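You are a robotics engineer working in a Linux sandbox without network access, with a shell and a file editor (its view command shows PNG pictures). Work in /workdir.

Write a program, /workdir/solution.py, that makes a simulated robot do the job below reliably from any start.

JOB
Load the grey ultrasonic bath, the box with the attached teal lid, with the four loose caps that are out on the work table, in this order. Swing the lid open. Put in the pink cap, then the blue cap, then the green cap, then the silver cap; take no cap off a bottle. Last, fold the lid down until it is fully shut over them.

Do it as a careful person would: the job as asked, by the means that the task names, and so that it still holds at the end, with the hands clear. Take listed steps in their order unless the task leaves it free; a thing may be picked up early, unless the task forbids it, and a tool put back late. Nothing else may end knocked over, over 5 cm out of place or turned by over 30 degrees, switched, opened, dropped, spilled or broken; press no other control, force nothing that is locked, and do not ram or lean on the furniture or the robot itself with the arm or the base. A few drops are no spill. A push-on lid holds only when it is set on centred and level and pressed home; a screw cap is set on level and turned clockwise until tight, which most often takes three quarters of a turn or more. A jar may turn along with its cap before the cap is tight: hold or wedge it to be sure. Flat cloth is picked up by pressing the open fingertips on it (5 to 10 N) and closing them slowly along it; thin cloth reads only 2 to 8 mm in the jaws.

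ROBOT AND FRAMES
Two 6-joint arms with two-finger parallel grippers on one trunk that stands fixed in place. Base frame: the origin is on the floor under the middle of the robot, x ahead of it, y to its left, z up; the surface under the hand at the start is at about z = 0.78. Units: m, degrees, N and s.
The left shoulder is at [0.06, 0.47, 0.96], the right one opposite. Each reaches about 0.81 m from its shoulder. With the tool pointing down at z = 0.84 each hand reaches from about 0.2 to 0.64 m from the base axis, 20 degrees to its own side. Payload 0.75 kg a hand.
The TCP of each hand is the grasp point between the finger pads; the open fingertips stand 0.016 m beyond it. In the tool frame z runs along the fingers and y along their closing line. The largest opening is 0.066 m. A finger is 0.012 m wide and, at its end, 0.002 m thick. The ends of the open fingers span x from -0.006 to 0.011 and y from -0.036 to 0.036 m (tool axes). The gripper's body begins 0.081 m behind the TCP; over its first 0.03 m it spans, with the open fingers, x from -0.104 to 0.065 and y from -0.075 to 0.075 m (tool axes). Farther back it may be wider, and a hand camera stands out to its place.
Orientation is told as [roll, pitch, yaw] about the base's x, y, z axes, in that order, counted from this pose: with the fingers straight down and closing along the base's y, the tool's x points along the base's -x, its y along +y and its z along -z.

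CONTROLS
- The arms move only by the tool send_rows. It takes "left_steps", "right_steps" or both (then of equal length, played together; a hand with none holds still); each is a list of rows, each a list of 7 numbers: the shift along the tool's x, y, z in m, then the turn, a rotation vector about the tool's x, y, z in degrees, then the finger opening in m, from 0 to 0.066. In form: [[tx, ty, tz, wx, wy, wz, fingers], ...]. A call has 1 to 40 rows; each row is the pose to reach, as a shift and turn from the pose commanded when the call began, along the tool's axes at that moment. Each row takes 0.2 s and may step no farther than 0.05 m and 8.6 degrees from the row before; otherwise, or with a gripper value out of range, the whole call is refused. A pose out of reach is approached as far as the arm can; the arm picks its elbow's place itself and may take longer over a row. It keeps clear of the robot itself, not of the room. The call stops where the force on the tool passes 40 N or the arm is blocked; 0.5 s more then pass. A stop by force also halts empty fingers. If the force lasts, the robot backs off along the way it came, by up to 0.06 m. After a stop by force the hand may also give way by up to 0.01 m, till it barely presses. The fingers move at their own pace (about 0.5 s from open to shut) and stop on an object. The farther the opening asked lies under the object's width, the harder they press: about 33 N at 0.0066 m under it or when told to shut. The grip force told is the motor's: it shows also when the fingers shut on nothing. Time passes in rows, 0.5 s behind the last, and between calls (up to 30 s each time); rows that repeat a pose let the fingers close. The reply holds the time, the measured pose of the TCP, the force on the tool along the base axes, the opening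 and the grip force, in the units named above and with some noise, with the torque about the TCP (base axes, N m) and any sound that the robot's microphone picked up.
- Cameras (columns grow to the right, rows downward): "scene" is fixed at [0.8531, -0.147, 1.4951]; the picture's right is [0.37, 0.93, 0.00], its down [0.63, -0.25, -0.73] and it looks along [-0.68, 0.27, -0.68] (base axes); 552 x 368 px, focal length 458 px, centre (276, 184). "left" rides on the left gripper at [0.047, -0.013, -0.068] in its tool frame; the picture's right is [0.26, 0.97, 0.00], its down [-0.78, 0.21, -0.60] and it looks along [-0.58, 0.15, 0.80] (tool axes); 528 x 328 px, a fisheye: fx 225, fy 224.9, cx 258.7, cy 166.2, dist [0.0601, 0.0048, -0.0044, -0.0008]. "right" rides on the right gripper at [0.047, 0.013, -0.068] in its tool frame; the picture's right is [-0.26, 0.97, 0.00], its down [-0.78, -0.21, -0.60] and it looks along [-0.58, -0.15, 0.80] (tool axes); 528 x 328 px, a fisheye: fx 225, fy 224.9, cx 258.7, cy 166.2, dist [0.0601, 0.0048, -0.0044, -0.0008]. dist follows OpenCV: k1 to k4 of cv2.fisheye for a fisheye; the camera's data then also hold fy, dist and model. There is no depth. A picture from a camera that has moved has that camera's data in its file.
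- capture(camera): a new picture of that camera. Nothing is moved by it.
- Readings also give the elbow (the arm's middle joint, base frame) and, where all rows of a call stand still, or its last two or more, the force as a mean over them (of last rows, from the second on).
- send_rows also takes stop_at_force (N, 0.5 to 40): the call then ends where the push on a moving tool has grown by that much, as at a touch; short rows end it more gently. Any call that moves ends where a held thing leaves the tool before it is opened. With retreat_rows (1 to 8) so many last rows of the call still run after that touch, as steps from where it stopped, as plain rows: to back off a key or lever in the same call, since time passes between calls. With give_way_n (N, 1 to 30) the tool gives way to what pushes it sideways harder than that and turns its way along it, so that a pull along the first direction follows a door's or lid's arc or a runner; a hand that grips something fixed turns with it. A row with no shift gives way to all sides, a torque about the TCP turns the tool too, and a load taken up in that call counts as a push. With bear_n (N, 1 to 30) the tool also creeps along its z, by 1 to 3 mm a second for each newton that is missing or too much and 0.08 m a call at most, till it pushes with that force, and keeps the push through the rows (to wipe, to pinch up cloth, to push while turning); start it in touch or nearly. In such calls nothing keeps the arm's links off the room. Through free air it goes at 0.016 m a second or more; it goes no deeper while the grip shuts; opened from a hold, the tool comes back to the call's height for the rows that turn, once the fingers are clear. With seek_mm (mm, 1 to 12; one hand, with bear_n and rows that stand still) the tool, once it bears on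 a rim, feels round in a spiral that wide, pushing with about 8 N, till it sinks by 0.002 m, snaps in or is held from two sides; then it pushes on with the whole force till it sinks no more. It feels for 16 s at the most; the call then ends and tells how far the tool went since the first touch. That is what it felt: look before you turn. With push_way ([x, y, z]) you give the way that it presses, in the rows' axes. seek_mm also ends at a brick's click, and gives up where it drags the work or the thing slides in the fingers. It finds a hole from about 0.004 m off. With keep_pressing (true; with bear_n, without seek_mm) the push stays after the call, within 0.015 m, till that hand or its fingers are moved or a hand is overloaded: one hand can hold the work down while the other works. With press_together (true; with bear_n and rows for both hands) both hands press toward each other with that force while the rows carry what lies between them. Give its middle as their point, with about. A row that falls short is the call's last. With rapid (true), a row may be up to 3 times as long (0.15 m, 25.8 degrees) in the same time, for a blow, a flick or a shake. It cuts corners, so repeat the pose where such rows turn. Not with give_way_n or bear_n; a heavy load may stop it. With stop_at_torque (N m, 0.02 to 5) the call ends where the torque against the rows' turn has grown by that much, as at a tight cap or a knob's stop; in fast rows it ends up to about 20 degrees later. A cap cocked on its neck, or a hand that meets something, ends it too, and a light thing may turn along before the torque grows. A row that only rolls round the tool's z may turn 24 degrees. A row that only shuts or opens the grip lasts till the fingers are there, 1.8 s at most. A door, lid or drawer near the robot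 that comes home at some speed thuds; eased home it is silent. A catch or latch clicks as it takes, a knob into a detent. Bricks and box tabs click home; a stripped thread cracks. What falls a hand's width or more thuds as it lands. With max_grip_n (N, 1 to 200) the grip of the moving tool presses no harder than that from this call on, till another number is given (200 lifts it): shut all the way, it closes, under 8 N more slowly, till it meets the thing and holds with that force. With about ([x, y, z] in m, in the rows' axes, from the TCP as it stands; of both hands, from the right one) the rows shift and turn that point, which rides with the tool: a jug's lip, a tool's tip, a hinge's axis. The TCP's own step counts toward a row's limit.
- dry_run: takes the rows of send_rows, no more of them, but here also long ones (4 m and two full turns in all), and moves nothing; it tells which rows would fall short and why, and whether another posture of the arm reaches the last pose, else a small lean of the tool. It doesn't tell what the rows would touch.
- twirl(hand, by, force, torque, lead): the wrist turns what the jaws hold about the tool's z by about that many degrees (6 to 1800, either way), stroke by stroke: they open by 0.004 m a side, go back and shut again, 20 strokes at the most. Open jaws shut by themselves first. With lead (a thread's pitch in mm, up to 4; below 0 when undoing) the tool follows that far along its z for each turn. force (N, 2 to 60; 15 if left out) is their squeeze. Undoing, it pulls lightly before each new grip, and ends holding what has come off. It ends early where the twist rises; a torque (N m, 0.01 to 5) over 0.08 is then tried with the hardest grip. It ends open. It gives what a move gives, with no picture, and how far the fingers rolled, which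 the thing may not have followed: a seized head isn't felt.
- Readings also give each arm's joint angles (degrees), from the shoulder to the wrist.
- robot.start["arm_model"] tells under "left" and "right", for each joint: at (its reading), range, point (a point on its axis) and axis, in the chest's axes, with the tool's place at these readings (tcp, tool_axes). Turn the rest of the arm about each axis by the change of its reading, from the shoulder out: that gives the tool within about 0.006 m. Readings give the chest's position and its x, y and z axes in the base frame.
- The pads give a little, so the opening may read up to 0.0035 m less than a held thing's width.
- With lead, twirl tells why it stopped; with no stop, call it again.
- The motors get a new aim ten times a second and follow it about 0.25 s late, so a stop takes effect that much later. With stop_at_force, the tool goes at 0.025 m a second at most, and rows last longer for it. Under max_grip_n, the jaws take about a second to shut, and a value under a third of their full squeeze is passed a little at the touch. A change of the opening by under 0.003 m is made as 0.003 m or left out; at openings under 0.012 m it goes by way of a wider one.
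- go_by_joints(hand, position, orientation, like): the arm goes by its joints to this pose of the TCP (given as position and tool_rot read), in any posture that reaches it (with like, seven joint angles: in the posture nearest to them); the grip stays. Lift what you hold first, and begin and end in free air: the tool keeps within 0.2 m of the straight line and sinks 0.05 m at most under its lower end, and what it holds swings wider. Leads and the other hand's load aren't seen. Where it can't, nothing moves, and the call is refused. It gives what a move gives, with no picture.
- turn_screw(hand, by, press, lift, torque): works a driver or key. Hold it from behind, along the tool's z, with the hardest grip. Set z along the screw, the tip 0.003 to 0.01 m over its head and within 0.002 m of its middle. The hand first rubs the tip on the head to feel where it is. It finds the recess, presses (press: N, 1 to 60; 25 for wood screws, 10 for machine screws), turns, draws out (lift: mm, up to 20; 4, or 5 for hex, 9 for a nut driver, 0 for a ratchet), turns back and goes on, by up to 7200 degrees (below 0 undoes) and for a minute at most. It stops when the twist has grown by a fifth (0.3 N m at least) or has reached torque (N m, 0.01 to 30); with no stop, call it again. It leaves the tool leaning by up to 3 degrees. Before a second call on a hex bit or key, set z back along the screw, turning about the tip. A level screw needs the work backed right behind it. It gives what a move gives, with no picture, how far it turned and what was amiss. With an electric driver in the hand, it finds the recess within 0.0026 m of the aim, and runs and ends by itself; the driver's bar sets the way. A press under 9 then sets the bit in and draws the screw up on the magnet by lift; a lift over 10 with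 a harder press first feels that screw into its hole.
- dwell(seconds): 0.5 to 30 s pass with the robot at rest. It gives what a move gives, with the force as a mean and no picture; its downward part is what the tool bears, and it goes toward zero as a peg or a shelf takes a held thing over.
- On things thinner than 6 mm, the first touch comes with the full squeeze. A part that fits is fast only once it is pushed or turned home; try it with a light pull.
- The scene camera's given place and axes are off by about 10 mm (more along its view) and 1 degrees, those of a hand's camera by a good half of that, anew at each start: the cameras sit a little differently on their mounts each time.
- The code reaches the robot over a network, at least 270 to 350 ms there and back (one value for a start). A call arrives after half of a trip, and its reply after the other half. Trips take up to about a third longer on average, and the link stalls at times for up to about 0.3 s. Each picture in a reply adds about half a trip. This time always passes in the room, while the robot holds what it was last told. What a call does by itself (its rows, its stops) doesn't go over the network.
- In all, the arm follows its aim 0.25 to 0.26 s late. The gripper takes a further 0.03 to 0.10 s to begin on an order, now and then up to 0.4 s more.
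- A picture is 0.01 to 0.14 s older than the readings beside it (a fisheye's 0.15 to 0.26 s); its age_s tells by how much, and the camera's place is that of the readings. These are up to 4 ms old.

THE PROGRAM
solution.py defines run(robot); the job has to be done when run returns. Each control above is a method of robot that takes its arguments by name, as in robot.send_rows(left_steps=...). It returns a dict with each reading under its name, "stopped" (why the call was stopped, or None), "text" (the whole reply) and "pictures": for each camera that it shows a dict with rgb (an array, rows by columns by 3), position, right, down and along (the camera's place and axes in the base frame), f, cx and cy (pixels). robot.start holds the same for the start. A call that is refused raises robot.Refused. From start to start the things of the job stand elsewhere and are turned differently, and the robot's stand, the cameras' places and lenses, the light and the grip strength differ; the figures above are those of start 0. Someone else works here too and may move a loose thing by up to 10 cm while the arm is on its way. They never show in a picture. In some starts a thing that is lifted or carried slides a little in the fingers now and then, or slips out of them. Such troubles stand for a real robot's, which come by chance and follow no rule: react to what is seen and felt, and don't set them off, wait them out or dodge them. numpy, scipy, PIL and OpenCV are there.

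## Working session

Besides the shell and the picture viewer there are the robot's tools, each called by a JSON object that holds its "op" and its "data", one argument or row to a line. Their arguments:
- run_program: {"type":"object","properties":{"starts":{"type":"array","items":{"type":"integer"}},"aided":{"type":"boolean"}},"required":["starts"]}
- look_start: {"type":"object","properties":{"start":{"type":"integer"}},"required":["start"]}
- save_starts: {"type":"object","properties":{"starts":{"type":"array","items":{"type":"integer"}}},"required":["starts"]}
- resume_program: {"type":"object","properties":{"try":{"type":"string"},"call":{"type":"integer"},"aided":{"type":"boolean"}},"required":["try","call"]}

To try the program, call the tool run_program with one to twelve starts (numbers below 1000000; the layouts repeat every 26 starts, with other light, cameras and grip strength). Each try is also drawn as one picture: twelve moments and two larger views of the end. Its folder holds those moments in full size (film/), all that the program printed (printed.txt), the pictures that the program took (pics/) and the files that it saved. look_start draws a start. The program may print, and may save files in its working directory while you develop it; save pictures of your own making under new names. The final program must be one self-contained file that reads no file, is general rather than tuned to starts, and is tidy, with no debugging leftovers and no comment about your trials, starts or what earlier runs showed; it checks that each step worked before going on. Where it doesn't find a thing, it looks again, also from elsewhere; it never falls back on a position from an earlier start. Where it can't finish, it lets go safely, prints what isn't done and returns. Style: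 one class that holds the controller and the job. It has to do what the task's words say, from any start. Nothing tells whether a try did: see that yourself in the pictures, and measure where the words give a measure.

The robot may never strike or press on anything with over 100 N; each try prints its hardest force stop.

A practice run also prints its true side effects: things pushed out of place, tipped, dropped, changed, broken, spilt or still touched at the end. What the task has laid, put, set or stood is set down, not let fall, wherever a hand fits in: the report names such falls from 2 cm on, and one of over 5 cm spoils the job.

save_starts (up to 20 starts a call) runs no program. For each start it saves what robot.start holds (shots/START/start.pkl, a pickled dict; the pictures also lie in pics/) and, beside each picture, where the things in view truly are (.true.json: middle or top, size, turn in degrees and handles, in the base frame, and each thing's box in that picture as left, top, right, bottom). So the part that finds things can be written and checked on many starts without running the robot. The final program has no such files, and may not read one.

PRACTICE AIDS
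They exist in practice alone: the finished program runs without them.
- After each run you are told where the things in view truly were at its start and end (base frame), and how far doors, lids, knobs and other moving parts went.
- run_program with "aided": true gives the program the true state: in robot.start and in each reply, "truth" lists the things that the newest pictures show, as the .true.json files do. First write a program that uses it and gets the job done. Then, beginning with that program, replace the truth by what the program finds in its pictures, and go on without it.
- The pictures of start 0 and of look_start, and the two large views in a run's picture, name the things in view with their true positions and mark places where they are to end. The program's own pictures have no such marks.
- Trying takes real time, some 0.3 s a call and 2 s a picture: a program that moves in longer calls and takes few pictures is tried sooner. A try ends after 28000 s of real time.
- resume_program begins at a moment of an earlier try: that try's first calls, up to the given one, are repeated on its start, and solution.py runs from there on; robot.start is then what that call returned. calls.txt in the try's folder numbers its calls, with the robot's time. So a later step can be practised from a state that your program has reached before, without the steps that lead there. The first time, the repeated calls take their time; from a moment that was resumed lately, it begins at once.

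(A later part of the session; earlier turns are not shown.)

```bash
cd /workdir; cat > dump.py <<'E'
import json,pickle,glob
for s in range(40):
    th={}
    for c in ['scene','left','right']:
        for t in json.load(open(f'shots/{s}/pics/000_{c}.true.json'))['things']:
            th[(t['name'],tuple(t['centre']))]=t
    d=pickle.load(open(f'shots/{s}/start.pkl','rb'))
    print('==',s,'cam',d['pictures']['scene']['position'],round(d['pictures']['scene']['f']),'L',d['left_position'],'R',d['right_position'],d['chest position'])
    for k,t in sorted(th.items()):
        if 'cord' in k[0] or 'button' in k[0]: continue
        print('   ',t['name'],{a:b for a,b in t.items() if a not in('name','box','moves','tilt','now')})
E
python3 dump.py | head -200
```

```text
== 0 cam [ 0.8531 -0.147   1.4951] 458 L [0.3044, 0.181, 1.0907] R [0.2734, -0.0964, 1.0897] [0.0001, -0.0001, 0.9601]
    bath lid {'centre': [0.43, 0.023, 0.903], 'handles': [[0.426, 0.005, 0.93]], 'axis': [-0.98, 0.21, 0.0], 'pivot': [0.443, 0.084, 0.901], 'shut_open': [0.0, 100.0]}
    roll-on cap {'centre': [0.38, -0.1, 0.794], 'size': [0.017, 0.017, 0.028], 'yaw': -90.0, 'foot_top_z': [0.78, 0.808]}
    spray cap {'centre': [0.41, 0.2, 0.794], 'size': [0.021, 0.021, 0.027], 'yaw': -90.0, 'foot_top_z': [0.78, 0.807]}
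    spray cap {'centre': [0.45, -0.1, 0.794], 'size': [0.021, 0.021, 0.027], 'yaw': -90.0, 'foot_top_z': [0.78, 0.807]}
    spray cap {'centre': [0.49, 0.2, 0.794], 'size': [0.021, 0.021, 0.027], 'yaw': -90.0, 'foot_top_z': [0.78, 0.807]}
    ultrasonic bath {'centre': [0.431, 0.028, 0.842], 'size': [0.178, 0.12, 0.124], 'yaw': -12.0, 'foot_top_z': [0.78, 0.904]}
== 1 cam [ 0.8705 -0.0869  1.4942] 464 L [0.3124, 0.1684, 1.0901] R [0.281, -0.0727, 1.089] [-0.0, 0.0002, 0.96]
    bath lid {'centre': [0.412, 0.044, 0.903], 'handles': [[0.398, 0.056, 0.93]], 'axis': [0.65, 0.76, 0.0], 'pivot': [0.459, 0.004, 0.901], 'shut_open': [0.0, 100.0]}
    roll-on cap {'centre': [0.38, -0.1, 0.794], 'size': [0.017, 0.017, 0.028], 'yaw': -90.0, 'foot_top_z': [0.78, 0.808]}
    spray cap {'centre': [0.41, 0.2, 0.794], 'size': [0.021, 0.021, 0.027], 'yaw': -90.0, 'foot_top_z': [0.78, 0.807]}
    spray cap {'centre': [0.45, -0.1, 0.794], 'size': [0.021, 0.021, 0.027], 'yaw': -90.0, 'foot_top_z': [0.78, 0.807]}
    spray cap {'centre': [0.49, 0.2, 0.794], 'size': [0.021, 0.021, 0.027], 'yaw': -90.0, 'foot_top_z': [0.78, 0.807]}
    ultrasonic bath {'centre': [0.415, 0.041, 0.842], 'size': [0.178, 0.12, 0.124], 'yaw': -130.0, 'foot_top_z': [0.78, 0.904]}
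== 2 cam [0.5709 0.5504 1.3619] 434 L [0.2811, 0.0745, 1.113] R [0.2677, -0.1121, 1.0903] [0.0001, 0.0, 0.96]
    bath lid {'centre': [0.489, -0.005, 0.903], 'handles': [[0.49, 0.013, 0.93]], 'axis': [1.0, -0.06, 0.0], 'pivot': [0.485, -0.067, 0.901], 'shut_open': [0.0, 100.0]}
    roll-on cap {'centre': [0.38, -0.2, 0.794], 'size': [0.017, 0.017, 0.028], 'yaw': -90.0, 'foot_top_z': [0.78, 0.808]}
    spray cap {'centre': [0.41, 0.1, 0.794], 'size': [0.021, 0.021, 0.027], 'yaw': -90.0, 'foot_top_z': [0.78, 0.807]}
    spray cap {'centre': [0.449, -0.201, 0.794], 'size': [0.021, 0.021, 0.027], 'yaw': -89.0, 'foot_top_z': [0.78, 0.807]}
    spray cap {'centre': [0.49, 0.1, 0.794], 'size': [0.021, 0.021, 0.027], 'yaw': -90.0, 'foot_top_z': [0.78, 0.807]}
    ultrasonic bath {'centre': [0.489, -0.01, 0.842], 'size': [0.178, 0.12, 0.124], 'yaw': 176.0, 'foot_top_z': [0.78, 0.904]}
== 3 cam [1.1426 0.3004 1.6404] 506 L [0.274, 0.0967, 1.121] R [0.2678, -0.1122, 1.0903] [-0.0002, 0.0, 0.9601]
    bath lid {'centre': [0.458, -0.03, 0.903], 'handles': [[0.457, -0.048, 0.93]], 'axis': [-1.0, 0.07, 0.0], 'pivot': [0.462, 0.032, 0.901], 'shut_open': [0.0, 100.0]}
    roll-on cap {'centre': [0.38, -0.2, 0.794], 'size': [0.017, 0.017, 0.028], 'yaw': -90.0, 'foot_top_z': [0.78, 0.808]}
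    spray cap {'centre': [0.41, 0.1, 0.794], 'size': [0.021, 0.021, 0.027], 'yaw': -90.0, 'foot_top_z': [0.78, 0.807]}
    spray cap {'centre': [0.45, -0.2, 0.794], 'size': [0.021, 0.021, 0.027], 'yaw': -90.0, 'foot_top_z': [0.78, 0.807]}
    spray cap {'centre': [0.49, 0.1, 0.794], 'size': [0.021, 0.021, 0.027], 'yaw': -90.0, 'foot_top_z': [0.78, 0.807]}
    ultrasonic bath {'centre': [0.458, -0.025, 0.842], 'size': [0.178, 0.12, 0.124], 'yaw': -4.0, 'foot_top_z': [0.78, 0.904]}
== 4 cam [ 0.811  -0.0459  1.5583] 466 L [0.3079, 0.1752, 1.1296] R [0.274, -0.0948, 1.1115] [0.0, 0.0001, 0.96]
    bath lid {'centre': [0.413, 0.053, 0.903], 'handles': [[0.41, 0.071, 0.93]], 'axis': [0.99, 0.16, 0.0], 'pivot': [0.423, -0.008, 0.901], 'shut_open': [0.0, 100.0]}
    roll-on cap {'centre': [0.38, -0.15, 0.794], 'size': [0.017, 0.017, 0.028], 'yaw': -90.0, 'foot_top_z': [0.78, 0.808]}
    spray cap {'centre': [0.41, 0.15, 0.794], 'size': [0.021, 0.021, 0.027], 'yaw': -90.0, 'foot_top_z': [0.78, 0.807]}
    spray cap {'centre': [0.45, -0.15, 0.794], 'size': [0.021, 0.021, 0.027], 'yaw': -90.0, 'foot_top_z': [0.78, 0.807]}
    spray cap {'centre': [0.49, 0.15, 0.794], 'size': [0.021, 0.021, 0.027], 'yaw': -90.0, 'foot_top_z': [0.78, 0.807]}
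    ultrasonic bath {'centre': [0.413, 0.048, 0.842], 'size': [0.178, 0.12, 0.124], 'yaw': -171.0, 'foot_top_z': [0.78, 0.904]}
== 5 cam [ 0.6617 -0.2484  1.6035] 497 L [0.2999, 0.1885, 1.1308] R [0.2698, -0.1069, 1.0897] [0.0, 0.0, 0.9599]
    bath lid {'centre': [0.453, 0.035, 0.903], 'handles': [[0.435, 0.031, 0.93]], 'axis': [-0.21, 0.98, 0.0], 'pivot': [0.514, 0.048, 0.901], 'shut_open': [0.0, 100.0]}
    roll-on cap {'centre': [0.38, -0.1, 0.794], 'size': [0.017, 0.017, 0.028], 'yaw': -90.0, 'foot_top_z': [0.78, 0.808]}
    spray cap {'centre': [0.41, 0.2, 0.794], 'size': [0.021, 0.021, 0.027], 'yaw': -90.0, 'foot_top_z': [0.78, 0.807]}
    spray cap {'centre': [0.45, -0.1, 0.794], 'size': [0.021, 0.021, 0.027], 'yaw': -90.0, 'foot_top_z': [0.78, 0.807]}
    spray cap {'centre': [0.49, 0.2, 0.794], 'size': [0.021, 0.021, 0.027], 'yaw': -90.0, 'foot_top_z': [0.78, 0.807]}
    ultrasonic bath {'centre': [0.458, 0.036, 0.842], 'size': [0.178, 0.12, 0.124], 'yaw': -78.0, 'foot_top_z': [0.78, 0.904]}
== 6 cam [ 1.0332 -0.2664  1.7866] 506 L [0.2667, 0.1149, 1.0904] R [0.2677, -0.1114, 1.0899] [-0.0001, 0.0001, 0.96]
    bath lid {'centre': [0.396, 0.007, 0.903], 'handles': [[0.392, -0.011, 0.93]], 'axis': [-0.98, 0.18, 0.0], 'pivot': [0.407, 0.068, 0.901], 'shut_open': [0.0, 100.0]}
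    roll-on cap {'centre': [0.38, -0.15, 0.794], 'size': [0.017, 0.017, 0.028], 'yaw': -90.0, 'foot_top_z': [0.78, 0.808]}
    spray cap {'centre': [0.41, 0.15, 0.794], 'size': [0.021, 0.021, 0.027], 'yaw': -90.0, 'foot_top_z': [0.78, 0.807]}
    spray cap {'centre': [0.45, -0.15, 0.794], 'size': [0.021, 0.021, 0.027], 'yaw': -90.0, 'foot_top_z': [0.78, 0.807]}
    spray cap {'centre': [0.49, 0.15, 0.794], 'size': [0.021, 0.021, 0.027], 'yaw': -90.0, 'foot_top_z': [0.78, 0.807]}
    ultrasonic bath {'centre': [0.397, 0.012, 0.842], 'size': [0.178, 0.12, 0.124], 'yaw': -10.0, 'foot_top_z': [0.78, 0.904]}
== 7 cam [ 0.9394 -0.1973  1.3673] 449 L [0.2744, 0.0945, 1.0902] R [0.2742, -0.0952, 1.0896] [0.0001, -0.0, 0.9601]
    bath lid {'centre': [0.435, 0.004, 0.903], 'handles': [[0.448, 0.018, 0.93]], 'axis': [0.74, -0.68, 0.0], 'pivot': [0.393, -0.041, 0.901], 'shut_open': [0.0, 100.0]}
    roll-on cap {'centre': [0.38, -0.15, 0.794], 'size': [0.017, 0.017, 0.028], 'yaw': -90.0, 'foot_top_z': [0.78, 0.808]}
    spray cap {'centre': [0.41, 0.15, 0.794], 'size': [0.021, 0.021, 0.027], 'yaw': -90.0, 'foot_top_z': [0.78, 0.807]}
    spray cap {'centre': [0.45, -0.15, 0.794], 'size': [0.021, 0.021, 0.027], 'yaw': -90.0, 'foot_top_z': [0.78, 0.807]}
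    spray cap {'centre': [0.49, 0.15, 0.794], 'size': [0.021, 0.021, 0.027], 'yaw': -90.0, 'foot_top_z': [0.78, 0.807]}
    ultrasonic bath {'centre': [0.432, 0.001, 0.842], 'size': [0.178, 0.12, 0.124], 'yaw': 137.0, 'foot_top_z': [0.78, 0.904]}
== 8 cam [0.8605 0.248  1.4485] 400 L [0.2626, 0.123, 1.1241] R [0.2625, -0.124, 1.1346] [-0.0, -0.0, 0.9599]
    bath lid {'centre': [0.351, 0.0, 0.903], 'handles': [[0.346, 0.017, 0.93]], 'axis': [0.95, 0.32, 0.0], 'pivot': [0.371, -0.059, 0.901], 'shut_open': [0.0, 100.0]}
    roll-on cap {'centre': [0.38, -0.15, 0.794], 'size': [0.017, 0.017, 0.028], 'yaw': -90.0, 'foot_top_z': [0.78, 0.808]}
    spray cap {'centre': [0.41, 0.15, 0.794], 'size': [0.021, 0.021, 0.027], 'yaw': -90.0, 'foot_top_z': [0.78, 0.807]}
    spray cap {'centre': [0.45, -0.15, 0.794], 'size': [0.021, 0.021, 0.027], 'yaw': -90.0, 'foot_top_z': [0.78, 0.807]}
    spray cap {'centre': [0.49, 0.15, 0.794], 'size': [0.021, 0.021, 0.027], 'yaw': -90.0, 'foot_top_z': [0.78, 0.807]}
    ultrasonic bath {'centre': [0.353, -0.005, 0.842], 'size': [0.178, 0.12, 0.124], 'yaw': -162.0, 'foot_top_z': [0.78, 0.904]}
== 9 cam [ 0.9184 -0.2486  1.3636] 432 L [0.2685, 0.1104, 1.0903] R [0.3157, -0.1604, 1.0899] [-0.0, -0.0001, 0.9599]
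    bath lid {'centre': [0.365, 0.001, 0.903], 'handles': [[0.358, -0.015, 0.93]], 'axis': [-0.91, 0.41, 0.0], 'pivot': [0.391, 0.058, 0.901], 'shut_open': [0.0, 100.0]}
    roll-on cap {'centre': [0.38, -0.15, 0.794], 'size': [0.017, 0.017, 0.028], 'yaw': -90.0, 'foot_top_z': [0.78, 0.808]}
    spray cap {'centre': [0.41, 0.15, 0.794], 'size': [0.021, 0.021, 0.027], 'yaw': -90.0, 'foot_top_z': [0.78, 0.807]}
    spray cap {'centre': [0.45, -0.15, 0.794], 'size': [0.021, 0.021, 0.027], 'yaw': -90.0, 'foot_top_z': [0.78, 0.807]}
    spray cap {'centre': [0.49, 0.15, 0.794], 'size': [0.021, 0.021, 0.027], 'yaw': -90.0, 'foot_top_z': [0.78, 0.807]}
    ultrasonic bath {'centre': [0.367, 0.006, 0.842], 'size': [0.178, 0.12, 0.124], 'yaw': -24.0, 'foot_top_z': [0.78, 0.904]}
    ultrasonic bath plug {'centre': [0.65, -0.25, 0.801], 'size': [0.036, 0.04, 0.043], 'yaw': -90.0, 'foot_top_z': [0.78, 0.823]}
== 10 cam [ 1.1383 -0.2957  1.7158] 506 L [0.3133, 0.165, 1.0903] R [0.271, -0.1038, 1.0895] [0.0001, 0.0, 0.9599]
    bath lid {'centre': [0.509, 0.045, 0.903], 'handles': [[0.493, 0.053, 0.93]], 'axis': [0.44, 0.9, 0.0], 'pivot': [0.565, 0.018, 0.901], 'shut_open': [0.0, 100.0]}
    roll-on cap {'centre': [0.43, -0.1, 0.794], 'size': [0.017, 0.017, 0.028], 'yaw': -90.0, 'foot_top_z': [0.78, 0.808]}
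    spray cap {'centre': [0.46, 0.2, 0.794], 'size': [0.021, 0.021, 0.027], 'yaw': -90.0, 'foot_top_z': [0.78, 0.807]}
    spray cap {'centre': [0.5, -0.1, 0.794], 'size': [0.021, 0.021, 0.027], 'yaw': -90.0, 'foot_top_z': [0.78, 0.807]}
    spray cap {'centre': [0.54, 0.2, 0.794], 'size': [0.021, 0.021, 0.027], 'yaw': -90.0, 'foot_top_z': [0.78, 0.807]}
    ultrasonic bath {'centre': [0.514, 0.043, 0.842], 'size': [0.178, 0.12, 0.124], 'yaw': -116.0, 'foot_top_z': [0.78, 0.904]}
== 11 cam [0.6192 0.3166 1.6116] 462 L [0.3162, 0.1607, 1.0904] R [0.2629, -0.1221, 1.1287] [0.0, -0.0002, 0.9598]
    bath lid {'centre': [0.428, 0.048, 0.903], 'handles': [[0.426, 0.066, 0.93]], 'axis': [0.99, 0.11, 0.0], 'pivot': [0.434, -0.014, 0.901], 'shut_open': [0.0, 100.0]}
    roll-on cap {'centre': [0.38, -0.15, 0.794], 'size': [0.017, 0.017, 0.028], 'yaw': -90.0, 'foot_top_z': [0.78, 0.808]}
    spray cap {'centre': [0.41, 0.15, 0.794], 'size': [0.021, 0.021, 0.027], 'yaw': -90.0, 'foot_top_z': [0.78, 0.807]}
    spray cap {'centre': [0.45, -0.151, 0.794], 'size': [0.021, 0.021, 0.027], 'yaw': -90.0, 'foot_top_z': [0.78, 0.807]}
    spray cap {'centre': [0.49, 0.15, 0.794], 'size': [0.021, 0.021, 0.027], 'yaw': -90.0, 'foot_top_z': [0.78, 0.807]}
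    ultrasonic bath {'centre': [0.428, 0.043, 0.842], 'size': [0.178, 0.12, 0.124], 'yaw': -174.0, 'foot_top_z': [0.78, 0.904]}
== 12 cam [0.8031 0.0087 1.5782] 450 L [0.2639, 0.1205, 1.1265] R [0.2604, -0.127, 1.0906] [0.0003, 0.0, 0.96]
    bath lid {'centre': [0.502, 0.024, 0.903], 'handles': [[0.519, 0.031, 0.93]], 'axis': [0.35, -0.94, 0.0], 'pivot': [0.444, 0.003, 0.901], 'shut_open': [0.0, 100.0]}
    roll-on cap {'centre': [0.38, -0.15, 0.794], 'size': [0.017, 0.017, 0.028], 'yaw': -90.0, 'foot_top_z': [0.78, 0.808]}
    spray cap {'centre': [0.41, 0.15, 0.794], 'size': [0.021, 0.021, 0.027], 'yaw': -90.0, 'foot_top_z': [0.78, 0.807]}
    spray cap {'centre': [0.45, -0.15, 0.794], 'size': [0.021, 0.021, 0.027], 'yaw': -90.0, 'foot_top_z': [0.78, 0.807]}
    spray cap {'centre': [0.49, 0.15, 0.794], 'size': [0.021, 0.021, 0.027], 'yaw': -90.0, 'foot_top_z': [0.78, 0.807]}
    ultrasonic bath {'centre': [0.497, 0.023, 0.842], 'size': [0.178, 0.12, 0.124], 'yaw': 110.0, 'foot_top_z': [0.78, 0.904]}
== 13 cam [ 0.9007 -0.2449  1.4062] 447 L [0.2667, 0.1144, 1.0904] R [0.2683, -0.1098, 1.0901] [0.0001, 0.0001, 0.9601]
    bath lid {'centre': [0.455, 0.019, 0.903], 'handles': [[0.468, 0.032, 0.93]], 'axis': [0.71, -0.71, 0.0], 'pivot': [0.412, -0.024, 0.901], 'shut_open': [0.0, 100.0]}
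    roll-on cap {'centre': [0.38, -0.15, 0.794], 'size': [0.017, 0.017, 0.028], 'yaw': -90.0, 'foot_top_z': [0.78, 0.808]}
    spray cap {'centre': [0.41, 0.15, 0.794], 'size': [0.021, 0.021, 0.027], 'yaw': -90.0, 'foot_top_z': [0.78, 0.807]}
    spray cap {'centre': [0.45, -0.15, 0.794], 'size': [0.021, 0.021, 0.027], 'yaw': -90.0, 'foot_top_z': [0.78, 0.807]}
    spray cap {'centre': [0.49, 0.15, 0.794], 'size': [0.021, 0.021, 0.027], 'yaw': -90.0, 'foot_top_z': [0.78, 0.807]}
    ultrasonic bath {'centre': [0.452, 0.016, 0.842], 'size': [0.178, 0.12, 0.124], 'yaw': 135.0, 'foot_top_z': [0.78, 0.904]}
== 14 cam [ 1.0337 -0.2949  1.7862] 506 L [0.2679, 0.1123, 1.0907] R [0.3104, -0.1711, 1.0911] [-0.0001, 0.0001, 0.9601]
    bath lid {'centre': [0.37, -0.049, 0.903], 'handles': [[0.369, -0.067, 0.93]], 'axis': [-1.0, 0.06, 0.0], 'pivot': [0.374, 0.013, 0.901], 'shut_open': [0.0, 100.0]}
    roll-on cap {'centre': [0.38, -0.15, 0.794], 'size': [0.017, 0.017, 0.028], 'yaw': -90.0, 'foot_top_z': [0.78, 0.808]}
    spray cap {'centre': [0.41, 0.15, 0.794], 'size': [0.021, 0.021, 0.027], 'yaw': -90.0, 'foot_top_z': [0.78, 0.807]}
    spray cap {'centre': [0.45, -0.15, 0.794], 'size': [0.021, 0.021, 0.027], 'yaw': -90.0, 'foot_top_z': [0.78, 0.807]}
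    spray cap {'centre': [0.49, 0.15, 0.794], 'size': [0.021, 0.021, 0.027], 'yaw': -90.0, 'foot_top_z': [0.78, 0.807]}
    ultrasonic bath {'centre': [0.37, -0.044, 0.842], 'size': [0.178, 0.12, 0.124], 'yaw': -3.0, 'foot_top_z': [0.78, 0.904]}
    ultrasonic bath plug {'centre': [0.65, -0.25, 0.801], 'size': [0.036, 0.04, 0.043], 'yaw': -90.0, 'foot_top_z': [0.78, 0.823]}
== 15 cam [0.9631 0.4042 1.8335] 506 L [0.272, 0.101, 1.09] R [0.266, -0.1164, 1.0902] [0.0001, 0.0, 0.96]
    bath lid {'centre': [0.506, 0.031, 0.903], 'handles': [[0.504, 0.049, 0.93]], 'axis': [0.99, 0.11, 0.0], 'pivot': [0.513, -0.031, 0.901], 'shut_open': [0.0, 100.0]}
    roll-on cap {'centre': [0.43, -0.15, 0.794], 'size': [0.017, 0.017, 0.028], 'yaw': -90.0, 'foot_top_z': [0.78, 0.808]}
    spray cap {'centre': [0.46, 0.15, 0.794], 'size': [0.021, 0.021, 0.027], 'yaw': -90.0, 'foot_top_z': [0.78, 0.807]}
    spray cap {'centre': [0.5, -0.15, 0.794], 'size': [0.021, 0.021, 0.027], 'yaw': -90.0, 'foot_top_z': [0.78, 0.807]}
    spray cap {'centre': [0.54, 0.15, 0.794], 'size': [0.021, 0.021, 0.027], 'yaw': -90.0, 'foot_top_z': [0.78, 0.807]}
    ultrasonic bath {'centre': [0.506, 0.026, 0.842], 'size': [0.178, 0.12, 0.124], 'yaw': -174.0, 'foot_top_z': [0.78, 0.904]}
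== 16 cam [ 0.9486 -0.0586  1.3971] 447 L [0.2751, 0.0937, 1.09] R [0.2685, -0.1103, 1.1107] [0.0002, -0.0001, 0.9599]
    bath lid {'centre': [0.404, -0.028, 0.903], 'handles': [[0.401, -0.046, 0.93]], 'axis': [-0.99, 0.14, 0.0], 'pivot': [0.412, 0.033, 0.901], 'shut_open': [0.0, 100.0]}
    roll-on cap {'centre': [0.38, -0.2, 0.794], 'size': [0.017, 0.017, 0.028], 'yaw': -90.0, 'foot_top_z': [0.78, 0.808]}
    spray cap {'centre': [0.41, 0.1, 0.794], 'size': [0.021, 0.021, 0.027], 'yaw': -90.0, 'foot_top_z': [0.78, 0.807]}
    spray cap {'centre': [0.45, -0.2, 0.794], 'size': [0.021, 0.021, 0.027], 'yaw': -90.0, 'foot_top_z': [0.78, 0.807]}
    spray cap {'centre': [0.49, 0.1, 0.794], 'size': [0.021, 0.021, 0.027], 'yaw': -90.0, 'foot_top_z': [0.78, 0.807]}
    ultrasonic bath {'centre': [0.404, -0.023, 0.842], 'size': [0.178, 0.12, 0.124], 'yaw': -8.0, 'foot_top_z': [0.78, 0.904]}
== 17 cam [0.6992 0.2676 1.564 ] 471 L [0.2784, 0.0823, 1.0894] R [0.301, -0.1873, 1.0909] [0.0002, 0.0001, 0.9599]
    bath lid {'centre': [0.483, -0.04, 0.903], 'handles': [[0.475, -0.056, 0.93]], 'axis': [-0.9, 0.44, 0.0], 'pivot': [0.511, 0.016, 0.901], 'shut_open': [0.0, 100.0]}
    roll-on cap {'centre': [0.38, -0.2, 0.794], 'size': [0.017, 0.017, 0.028], 'yaw': -90.0, 'foot_top_z': [0.78, 0.808]}
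    spray cap {'centre': [0.41, 0.1, 0.794], 'size': [0.021, 0.021, 0.027], 'yaw': -90.0, 'foot_top_z': [0.78, 0.807]}
    spray cap {'centre': [0.45, -0.2, 0.794], 'size': [0.021, 0.021, 0.027], 'yaw': -90.0, 'foot_top_z': [0.78, 0.807]}
    spray cap {'centre': [0.49, 0.1, 0.794], 'size': [0.021, 0.021, 0.027], 'yaw': -90.0, 'foot_top_z': [0.78, 0.807]}
    ultrasonic bath {'centre': [0.485, -0.035, 0.842], 'size': [0.178, 0.12, 0.124], 'yaw': -26.0, 'foot_top_z': [0.78, 0.904]}
== 18 cam [0.9341 0.1771 1.3918] 438 L [0.2637, 0.1214, 1.09] R [0.2682, -0.1113, 1.1271] [0.0001, 0.0001, 0.96]
    bath lid {'centre': [0.449, 0.008, 0.903], 'handles': [[0.433, 0.017, 0.93]], 'axis': [0.52, 0.86, 0.0], 'pivot': [0.501, -0.024, 0.901], 'shut_open': [0.0, 100.0]}
    roll-on cap {'centre': [0.38, -0.15, 0.794], 'size': [0.017, 0.017, 0.028], 'yaw': -90.0, 'foot_top_z': [0.78, 0.808]}
    spray cap {'centre': [0.41, 0.15, 0.794], 'size': [0.021, 0.021, 0.027], 'yaw': -90.0, 'foot_top_z': [0.78, 0.807]}
    spray cap {'centre': [0.448, -0.15, 0.794], 'size': [0.021, 0.021, 0.027], 'yaw': -90.0, 'foot_top_z': [0.78, 0.807]}
    spray cap {'centre': [0.49, 0.15, 0.794], 'size': [0.021, 0.021, 0.027], 'yaw': -90.0, 'foot_top_z': [0.78, 0.807]}
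    ultrasonic bath {'centre': [0.453, 0.005, 0.842], 'size': [0.178, 0.12, 0.124], 'yaw': -121.0, 'foot_top_z': [0.78, 0.904]}
== 19 cam [ 0.8776 -0.3255  1.8982] 506 L [0.2752, 0.0921, 1.0893] R [0.2601, -0.1287, 1.0911] [0.0, 0.0001, 0.96]
    bath lid {'centre': [0.394, -0.059, 0.903], 'handles': [[0.378, -0.052, 0.93]], 'axis': [0.39, 0.92, 0.0], 'pivot': [0.451, -0.083, 0.901], 'shut_open': [0.0, 100.0]}
    roll-on cap {'centre': [0.38, -0.2, 0.794], 'size': [0.017, 0.017, 0.028], 'yaw': -90.0, 'foot_top_z': [0.78, 0.808]}
    spray cap {'centre': [0.41, 0.1, 0.794], 'size': [0.021, 0.021, 0.027], 'yaw': -90.0, 'foot_top_z': [0.78, 0.807]}
    spray cap {'centre': [0.45, -0.2, 0.794], 'size': [0.021, 0.021, 0.027], 'yaw': -90.0, 'foot_top_z': [0.78, 0.807]}
    spray cap {'centre': [0.49, 0.1, 0.794], 'size': [0.021, 0.021, 0.027], 'yaw': -90.0, 'foot_top_z': [0.78, 0.807]}
    ultrasonic bath {'centre': [0.399, -0.061, 0.842], 'size': [0.178, 0.12, 0.124], 'yaw': -113.0, 'foot_top_z': [0.78, 0.904]}
== 20 cam [0.6741 0.9142 1.6028] 506 L [0.2614, 0.1258, 1.0906] R [0.282, -0.0676, 1.0891] [-0.0001, 0.0, 0.9601]
    bath lid {'centre': [0.416, 0.094, 0.903], 'handles': [[0.416, 0.112, 0.93]], 'axis': [1.0, 0.0, 0.0], 'pivot': [0.416, 0.032, 0.901], 'shut_open': [0.0, 100.0]}
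    roll-on cap {'centre': [0.43, -0.1, 0.794], 'size': [0.017, 0.017, 0.028], 'yaw': -90.0, 'foot_top_z': [0.78, 0.808]}
    spray cap {'centre': [0.46, 0.2, 0.794], 'size': [0.021, 0.021, 0.027], 'yaw': -90.0, 'foot_top_z': [0.78, 0.807]}
    spray cap {'centre': [0.495, -0.1, 0.794], 'size': [0.021, 0.021, 0.027], 'yaw': -68.0, 'foot_top_z': [0.78, 0.807]}
    spray cap {'centre': [0.54, 0.2, 0.794], 'size': [0.021, 0.021, 0.027], 'yaw': -90.0, 'foot_top_z': [0.78, 0.807]}
    ultrasonic bath {'centre': [0.416, 0.089, 0.842], 'size': [0.178, 0.12, 0.124], 'yaw': -180.0, 'foot_top_z': [0.78, 0.904]}
== 21 cam [0.8469 0.0178 1.535 ] 461 L [0.2695, 0.1089, 1.0898] R [0.3024, -0.1846, 1.0906] [0.0001, 0.0, 0.9598]
    bath lid {'centre': [0.495, -0.028, 0.903], 'handles': [[0.483, -0.014, 0.93]], 'axis': [0.74, 0.67, 0.0], 'pivot': [0.536, -0.074, 0.901], 'shut_open': [0.0, 100.0]}
    roll-on cap {'centre': [0.38, -0.2, 0.794], 'size': [0.017, 0.017, 0.028], 'yaw': -90.0, 'foot_top_z': [0.78, 0.808]}
    spray cap {'centre': [0.41, 0.1, 0.794], 'size': [0.021, 0.021, 0.027], 'yaw': -90.0, 'foot_top_z': [0.78, 0.807]}
    spray cap {'centre': [0.449, -0.2, 0.794], 'size': [0.021, 0.021, 0.027], 'yaw': -89.0, 'foot_top_z': [0.78, 0.807]}
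    spray cap {'centre': [0.49, 0.1, 0.794], 'size': [0.021, 0.021, 0.027], 'yaw': -90.0, 'foot_top_z': [0.78, 0.807]}
    ultrasonic bath {'centre': [0.498, -0.031, 0.842], 'size': [0.178, 0.12, 0.124], 'yaw': -138.0, 'foot_top_z': [0.78, 0.904]}
== 22 cam [ 0.9274 -0.2091  1.3888] 440 L [0.2819, 0.0685, 1.0897] R [0.3076, -0.176, 1.0907] [-0.0001, -0.0001, 0.9601]
    bath lid {'centre': [0.408, -0.045, 0.903], 'handles': [[0.41, -0.027, 0.93]], 'axis': [0.99, -0.12, 0.0], 'pivot': [0.401, -0.107, 0.901], 'shut_open': [0.0, 100.0]}
    roll-on cap {'centre': [0.38, -0.2, 0.794], 'size': [0.017, 0.017, 0.028], 'yaw': -90.0, 'foot_top_z': [0.78, 0.808]}
    spray cap {'centre': [0.41, 0.1, 0.794], 'size': [0.021, 0.021, 0.027], 'yaw': -90.0, 'foot_top_z': [0.78, 0.807]}
    spray cap {'centre': [0.45, -0.2, 0.794], 'size': [0.021, 0.021, 0.027], 'yaw': -90.0, 'foot_top_z': [0.78, 0.807]}
    spray cap {'centre': [0.49, 0.1, 0.794], 'size': [0.021, 0.021, 0.027], 'yaw': -90.0, 'foot_top_z': [0.78, 0.807]}
    ultrasonic bath {'centre': [0.408, -0.05, 0.842], 'size': [0.178, 0.12, 0.124], 'yaw': 173.0, 'foot_top_z': [0.78, 0.904]}
== 23 cam [ 0.7987 -0.0234  1.584 ] 466 L [0.2788, 0.082, 1.1183] R [0.3027, -0.1847, 1.1141] [-0.0, 0.0, 0.9599]
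    bath lid {'centre': [0.435, -0.038, 0.903], 'handles': [[0.438, -0.02, 0.93]], 'axis': [0.98, -0.17, 0.0], 'pivot': [0.425, -0.099, 0.901], 'shut_open': [0.0, 100.0]}
    roll-on cap {'centre': [0.38, -0.15, 0.794], 'size': [0.017, 0.017, 0.028], 'yaw': -90.0, 'foot_top_z': [0.78, 0.808]}
    spray cap {'centre': [0.41, 0.15, 0.794], 'size': [0.021, 0.021, 0.027], 'yaw': -90.0, 'foot_top_z': [0.78, 0.807]}
    spray cap {'centre': [0.45, -0.15, 0.794], 'size': [0.021, 0.021, 0.027], 'yaw': -90.0, 'foot_top_z': [0.78, 0.807]}
    spray cap {'centre': [0.49, 0.15, 0.794], 'size': [0.021, 0.021, 0.027], 'yaw': -90.0, 'foot_top_z': [0.78, 0.807]}
    ultrasonic bath {'centre': [0.434, -0.043, 0.842], 'size': [0.178, 0.12, 0.124], 'yaw': 170.0, 'foot_top_z': [0.78, 0.904]}
== 24 cam [ 0.5634 -0.5736  1.893 ] 506 L [0.3117, 0.1689, 1.0908] R [0.2765, -0.0875, 1.0905] [0.0, 0.0001, 0.9599]
    bath lid {'centre': [0.546, 0.043, 0.903], 'handles': [[0.528, 0.041, 0.93]], 'axis': [-0.11, 0.99, 0.0], 'pivot': [0.608, 0.05, 0.901], 'shut_open': [0.0, 100.0]}
    roll-on cap {'centre': [0.38, -0.1, 0.794], 'size': [0.017, 0.017, 0.028], 'yaw': -90.0, 'foot_top_z': [0.78, 0.808]}
    spray cap {'centre': [0.41, 0.2, 0.794], 'size': [0.021, 0.021, 0.027], 'yaw': -90.0, 'foot_top_z': [0.78, 0.807]}
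    spray cap {'centre': [0.45, -0.1, 0.794], 'size': [0.021, 0.021, 0.027], 'yaw': -90.0, 'foot_top_z': [0.78, 0.807]}
    spray cap {'centre': [0.49, 0.2, 0.794], 'size': [0.021, 0.021, 0.027], 'yaw': -90.0, 'foot_top_z': [0.78, 0.807]}
    ultrasonic bath {'centre': [0.551, 0.043, 0.842], 'size': [0.178, 0.12, 0.124], 'yaw': -84.0, 'foot_top_z': [0.78, 0.904]}
== 25 cam [ 0.5763 -0.4316  1.5579] 489 L [0.2721, 0.1013, 1.1227] R [0.2741, -0.0938, 1.0897] [0.0, -0.0002, 0.96]
    bath lid {'centre': [0.399, 0.014, 0.903], 'handles': [[0.386, 0.001, 0.93]], 'axis': [-0.72, 0.7, 0.0], 'pivot': [0.442, 0.058, 0.901], 'shut_open': [0.0, 100.0]}
    roll-on cap {'centre': [0.38, -0.15, 0.794], 'size': [0.017, 0.017, 0.028], 'yaw': -90.0, 'foot_top_z': [0.78, 0.808]}
    spray cap {'centre': [0.41, 0.15, 0.794], 'size': [0.021, 0.021, 0.027], 'yaw': -90.0, 'foot_top_z': [0.78, 0.807]}
    spray cap {'centre': [0.45, -0.15, 0.794], 'size': [0.021, 0.021, 0.027], 'yaw': -90.0, 'foot_top_z': [0.78, 0.807]}
    spray cap {'centre': [0.49, 0.15, 0.794], 'size': [0.021, 0.021, 0.027], 'yaw': -90.0, 'foot_top_z': [0.78, 0.807]}
    ultrasonic bath {'centre': [0.402, 0.017, 0.842], 'size': [0.178, 0.12, 0.124], 'yaw': -44.0, 'foot_top_z': [0.78, 0.904]}
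== 26 cam [0.8852 0.1611 1.4807] 431 L [0.2609, 0.127, 1.1314] R [0.2828, -0.0665, 1.0891] [0.0, 0.0, 0.96]
    bath lid {'centre': [0.43, 0.023, 0.903], 'handles': [[0.426, 0.005, 0.93]], 'axis': [-0.98, 0.21, 0.0], 'pivot': [0.443, 0.084, 0.901], 'shut_open': [0.0, 100.0]}
    roll-on cap {'centre': [0.38, -0.1, 0.794], 'size': [0.017, 0.017, 0.028], 'yaw': -90.0, 'foot_top_z': [0.78, 0.808]}
    spray cap {'centre': [0.41, 0.2, 0.794], 'size': [0.021, 0.021, 0.027], 'yaw': -90.0, 'foot_top_z': [0.78, 0.807]}
    spray cap {'centre': [0.45, -0.1, 0.794], 'size': [0.021, 0.021, 0.027], 'yaw': -90.0, 'foot_top_z': [0.78, 0.807]}
    spray cap {'centre': [0.49, 0.2, 0.794], 'size': [0.021, 0.021, 0.027], 'yaw': -90.0, 'foot_top_z': [0.78, 0.807]}
    ultrasonic bath {'centre': [0.431, 0.028, 0.842], 'size': [0.178, 0.12, 0.124], 'yaw': -12.0, 'foot_top_z': [0.78, 0.904]}
== 27 cam [0.9413 0.2    1.3877] 427 L [0.3097, 0.1729, 1.0899] R [0.2752, -0.0922, 1.1256] [-0.0002, -0.0001, 0.96]
    bath lid {'centre': [0.412, 0.044, 0.903], 'handles': [[0.398, 0.056, 0.93]], 'axis': [0.65, 0.76, 0.0], 'pivot': [0.459, 0.004, 0.901], 'shut_open': [0.0, 100.0]}
    roll-on cap {'centre': [0.38, -0.1, 0.794], 'size': [0.017, 0.017, 0.028], 'yaw': -90.0, 'foot_top_z': [0.78, 0.808]}
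    spray cap {'centre': [0.41, 0.2, 0.794], 'size': [0.021, 0.021, 0.027], 'yaw': -90.0, 'foot_top_z': [0.78, 0.807]}
    spray cap {'centre': [0.45, -0.1, 0.794], 'size': [0.021, 0.021, 0.027], 'yaw': -90.0, 'foot_top_z': [0.78, 0.807]}
    spray cap {'centre': [0.49, 0.2, 0.794], 'size': [0.021, 0.021, 0.027], 'yaw': -90.0, 'foot_top_z': [0.78, 0.807]}
    ultrasonic bath {'centre': [0.415, 0.041, 0.842], 'size': [0.178, 0.12, 0.124], 'yaw': -131.0, 'foot_top_z': [0.78, 0.904]}
== 28 cam [0.9617 0.0155 1.3924] 444 L [0.2757, 0.0926, 1.0899] R [0.268, -0.1118, 1.09] [0.0, -0.0001, 0.96]
    bath lid {'centre': [0.489, -0.005, 0.903], 'handles': [[0.49, 0.013, 0.93]], 'axis': [1.0, -0.06, 0.0], 'pivot': [0.485, -0.067, 0.901], 'shut_open': [0.0, 100.0]}Exception ignored on flushing sys.stdout:
BrokenPipeError: [Errno 32] Broken pipe
```

```bash
cd /workdir; mkdir -p v; cat > mont.py <<'E'
import sys,pickle,numpy as np,cv2
from PIL import Image
def mont(ims,cols):
    h=max(i.shape[0] for i in ims);w=max(i.shape[1] for i in ims)
    rows=(len(ims)+cols-1)//cols
    o=np.zeros((rows*h,cols*w,3),np.uint8)
    for k,i in enumerate(ims):
        o[k//cols*h:k//cols*h+i.shape[0],k%cols*w:k%cols*w+i.shape[1]]=i
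    return o
if __name__=='__main__':
  for cam in ['scene','left','right']:
    for g in range(0,36,9):
        ims=[]
        for s in range(g,g+9):
            im=pickle.load(open(f'shots/{s}/start.pkl','rb'))['pictures'][cam]['rgb'].copy()
            cv2.putText(im,str(s),(5,20),0,0.7,(255,0,0),2)
            ims.append(im)
        Image.fromarray(mont(ims,3)).save(f'v/{cam}_{g}.png')
E
python3 mont.py
```

```text
(no output)
```

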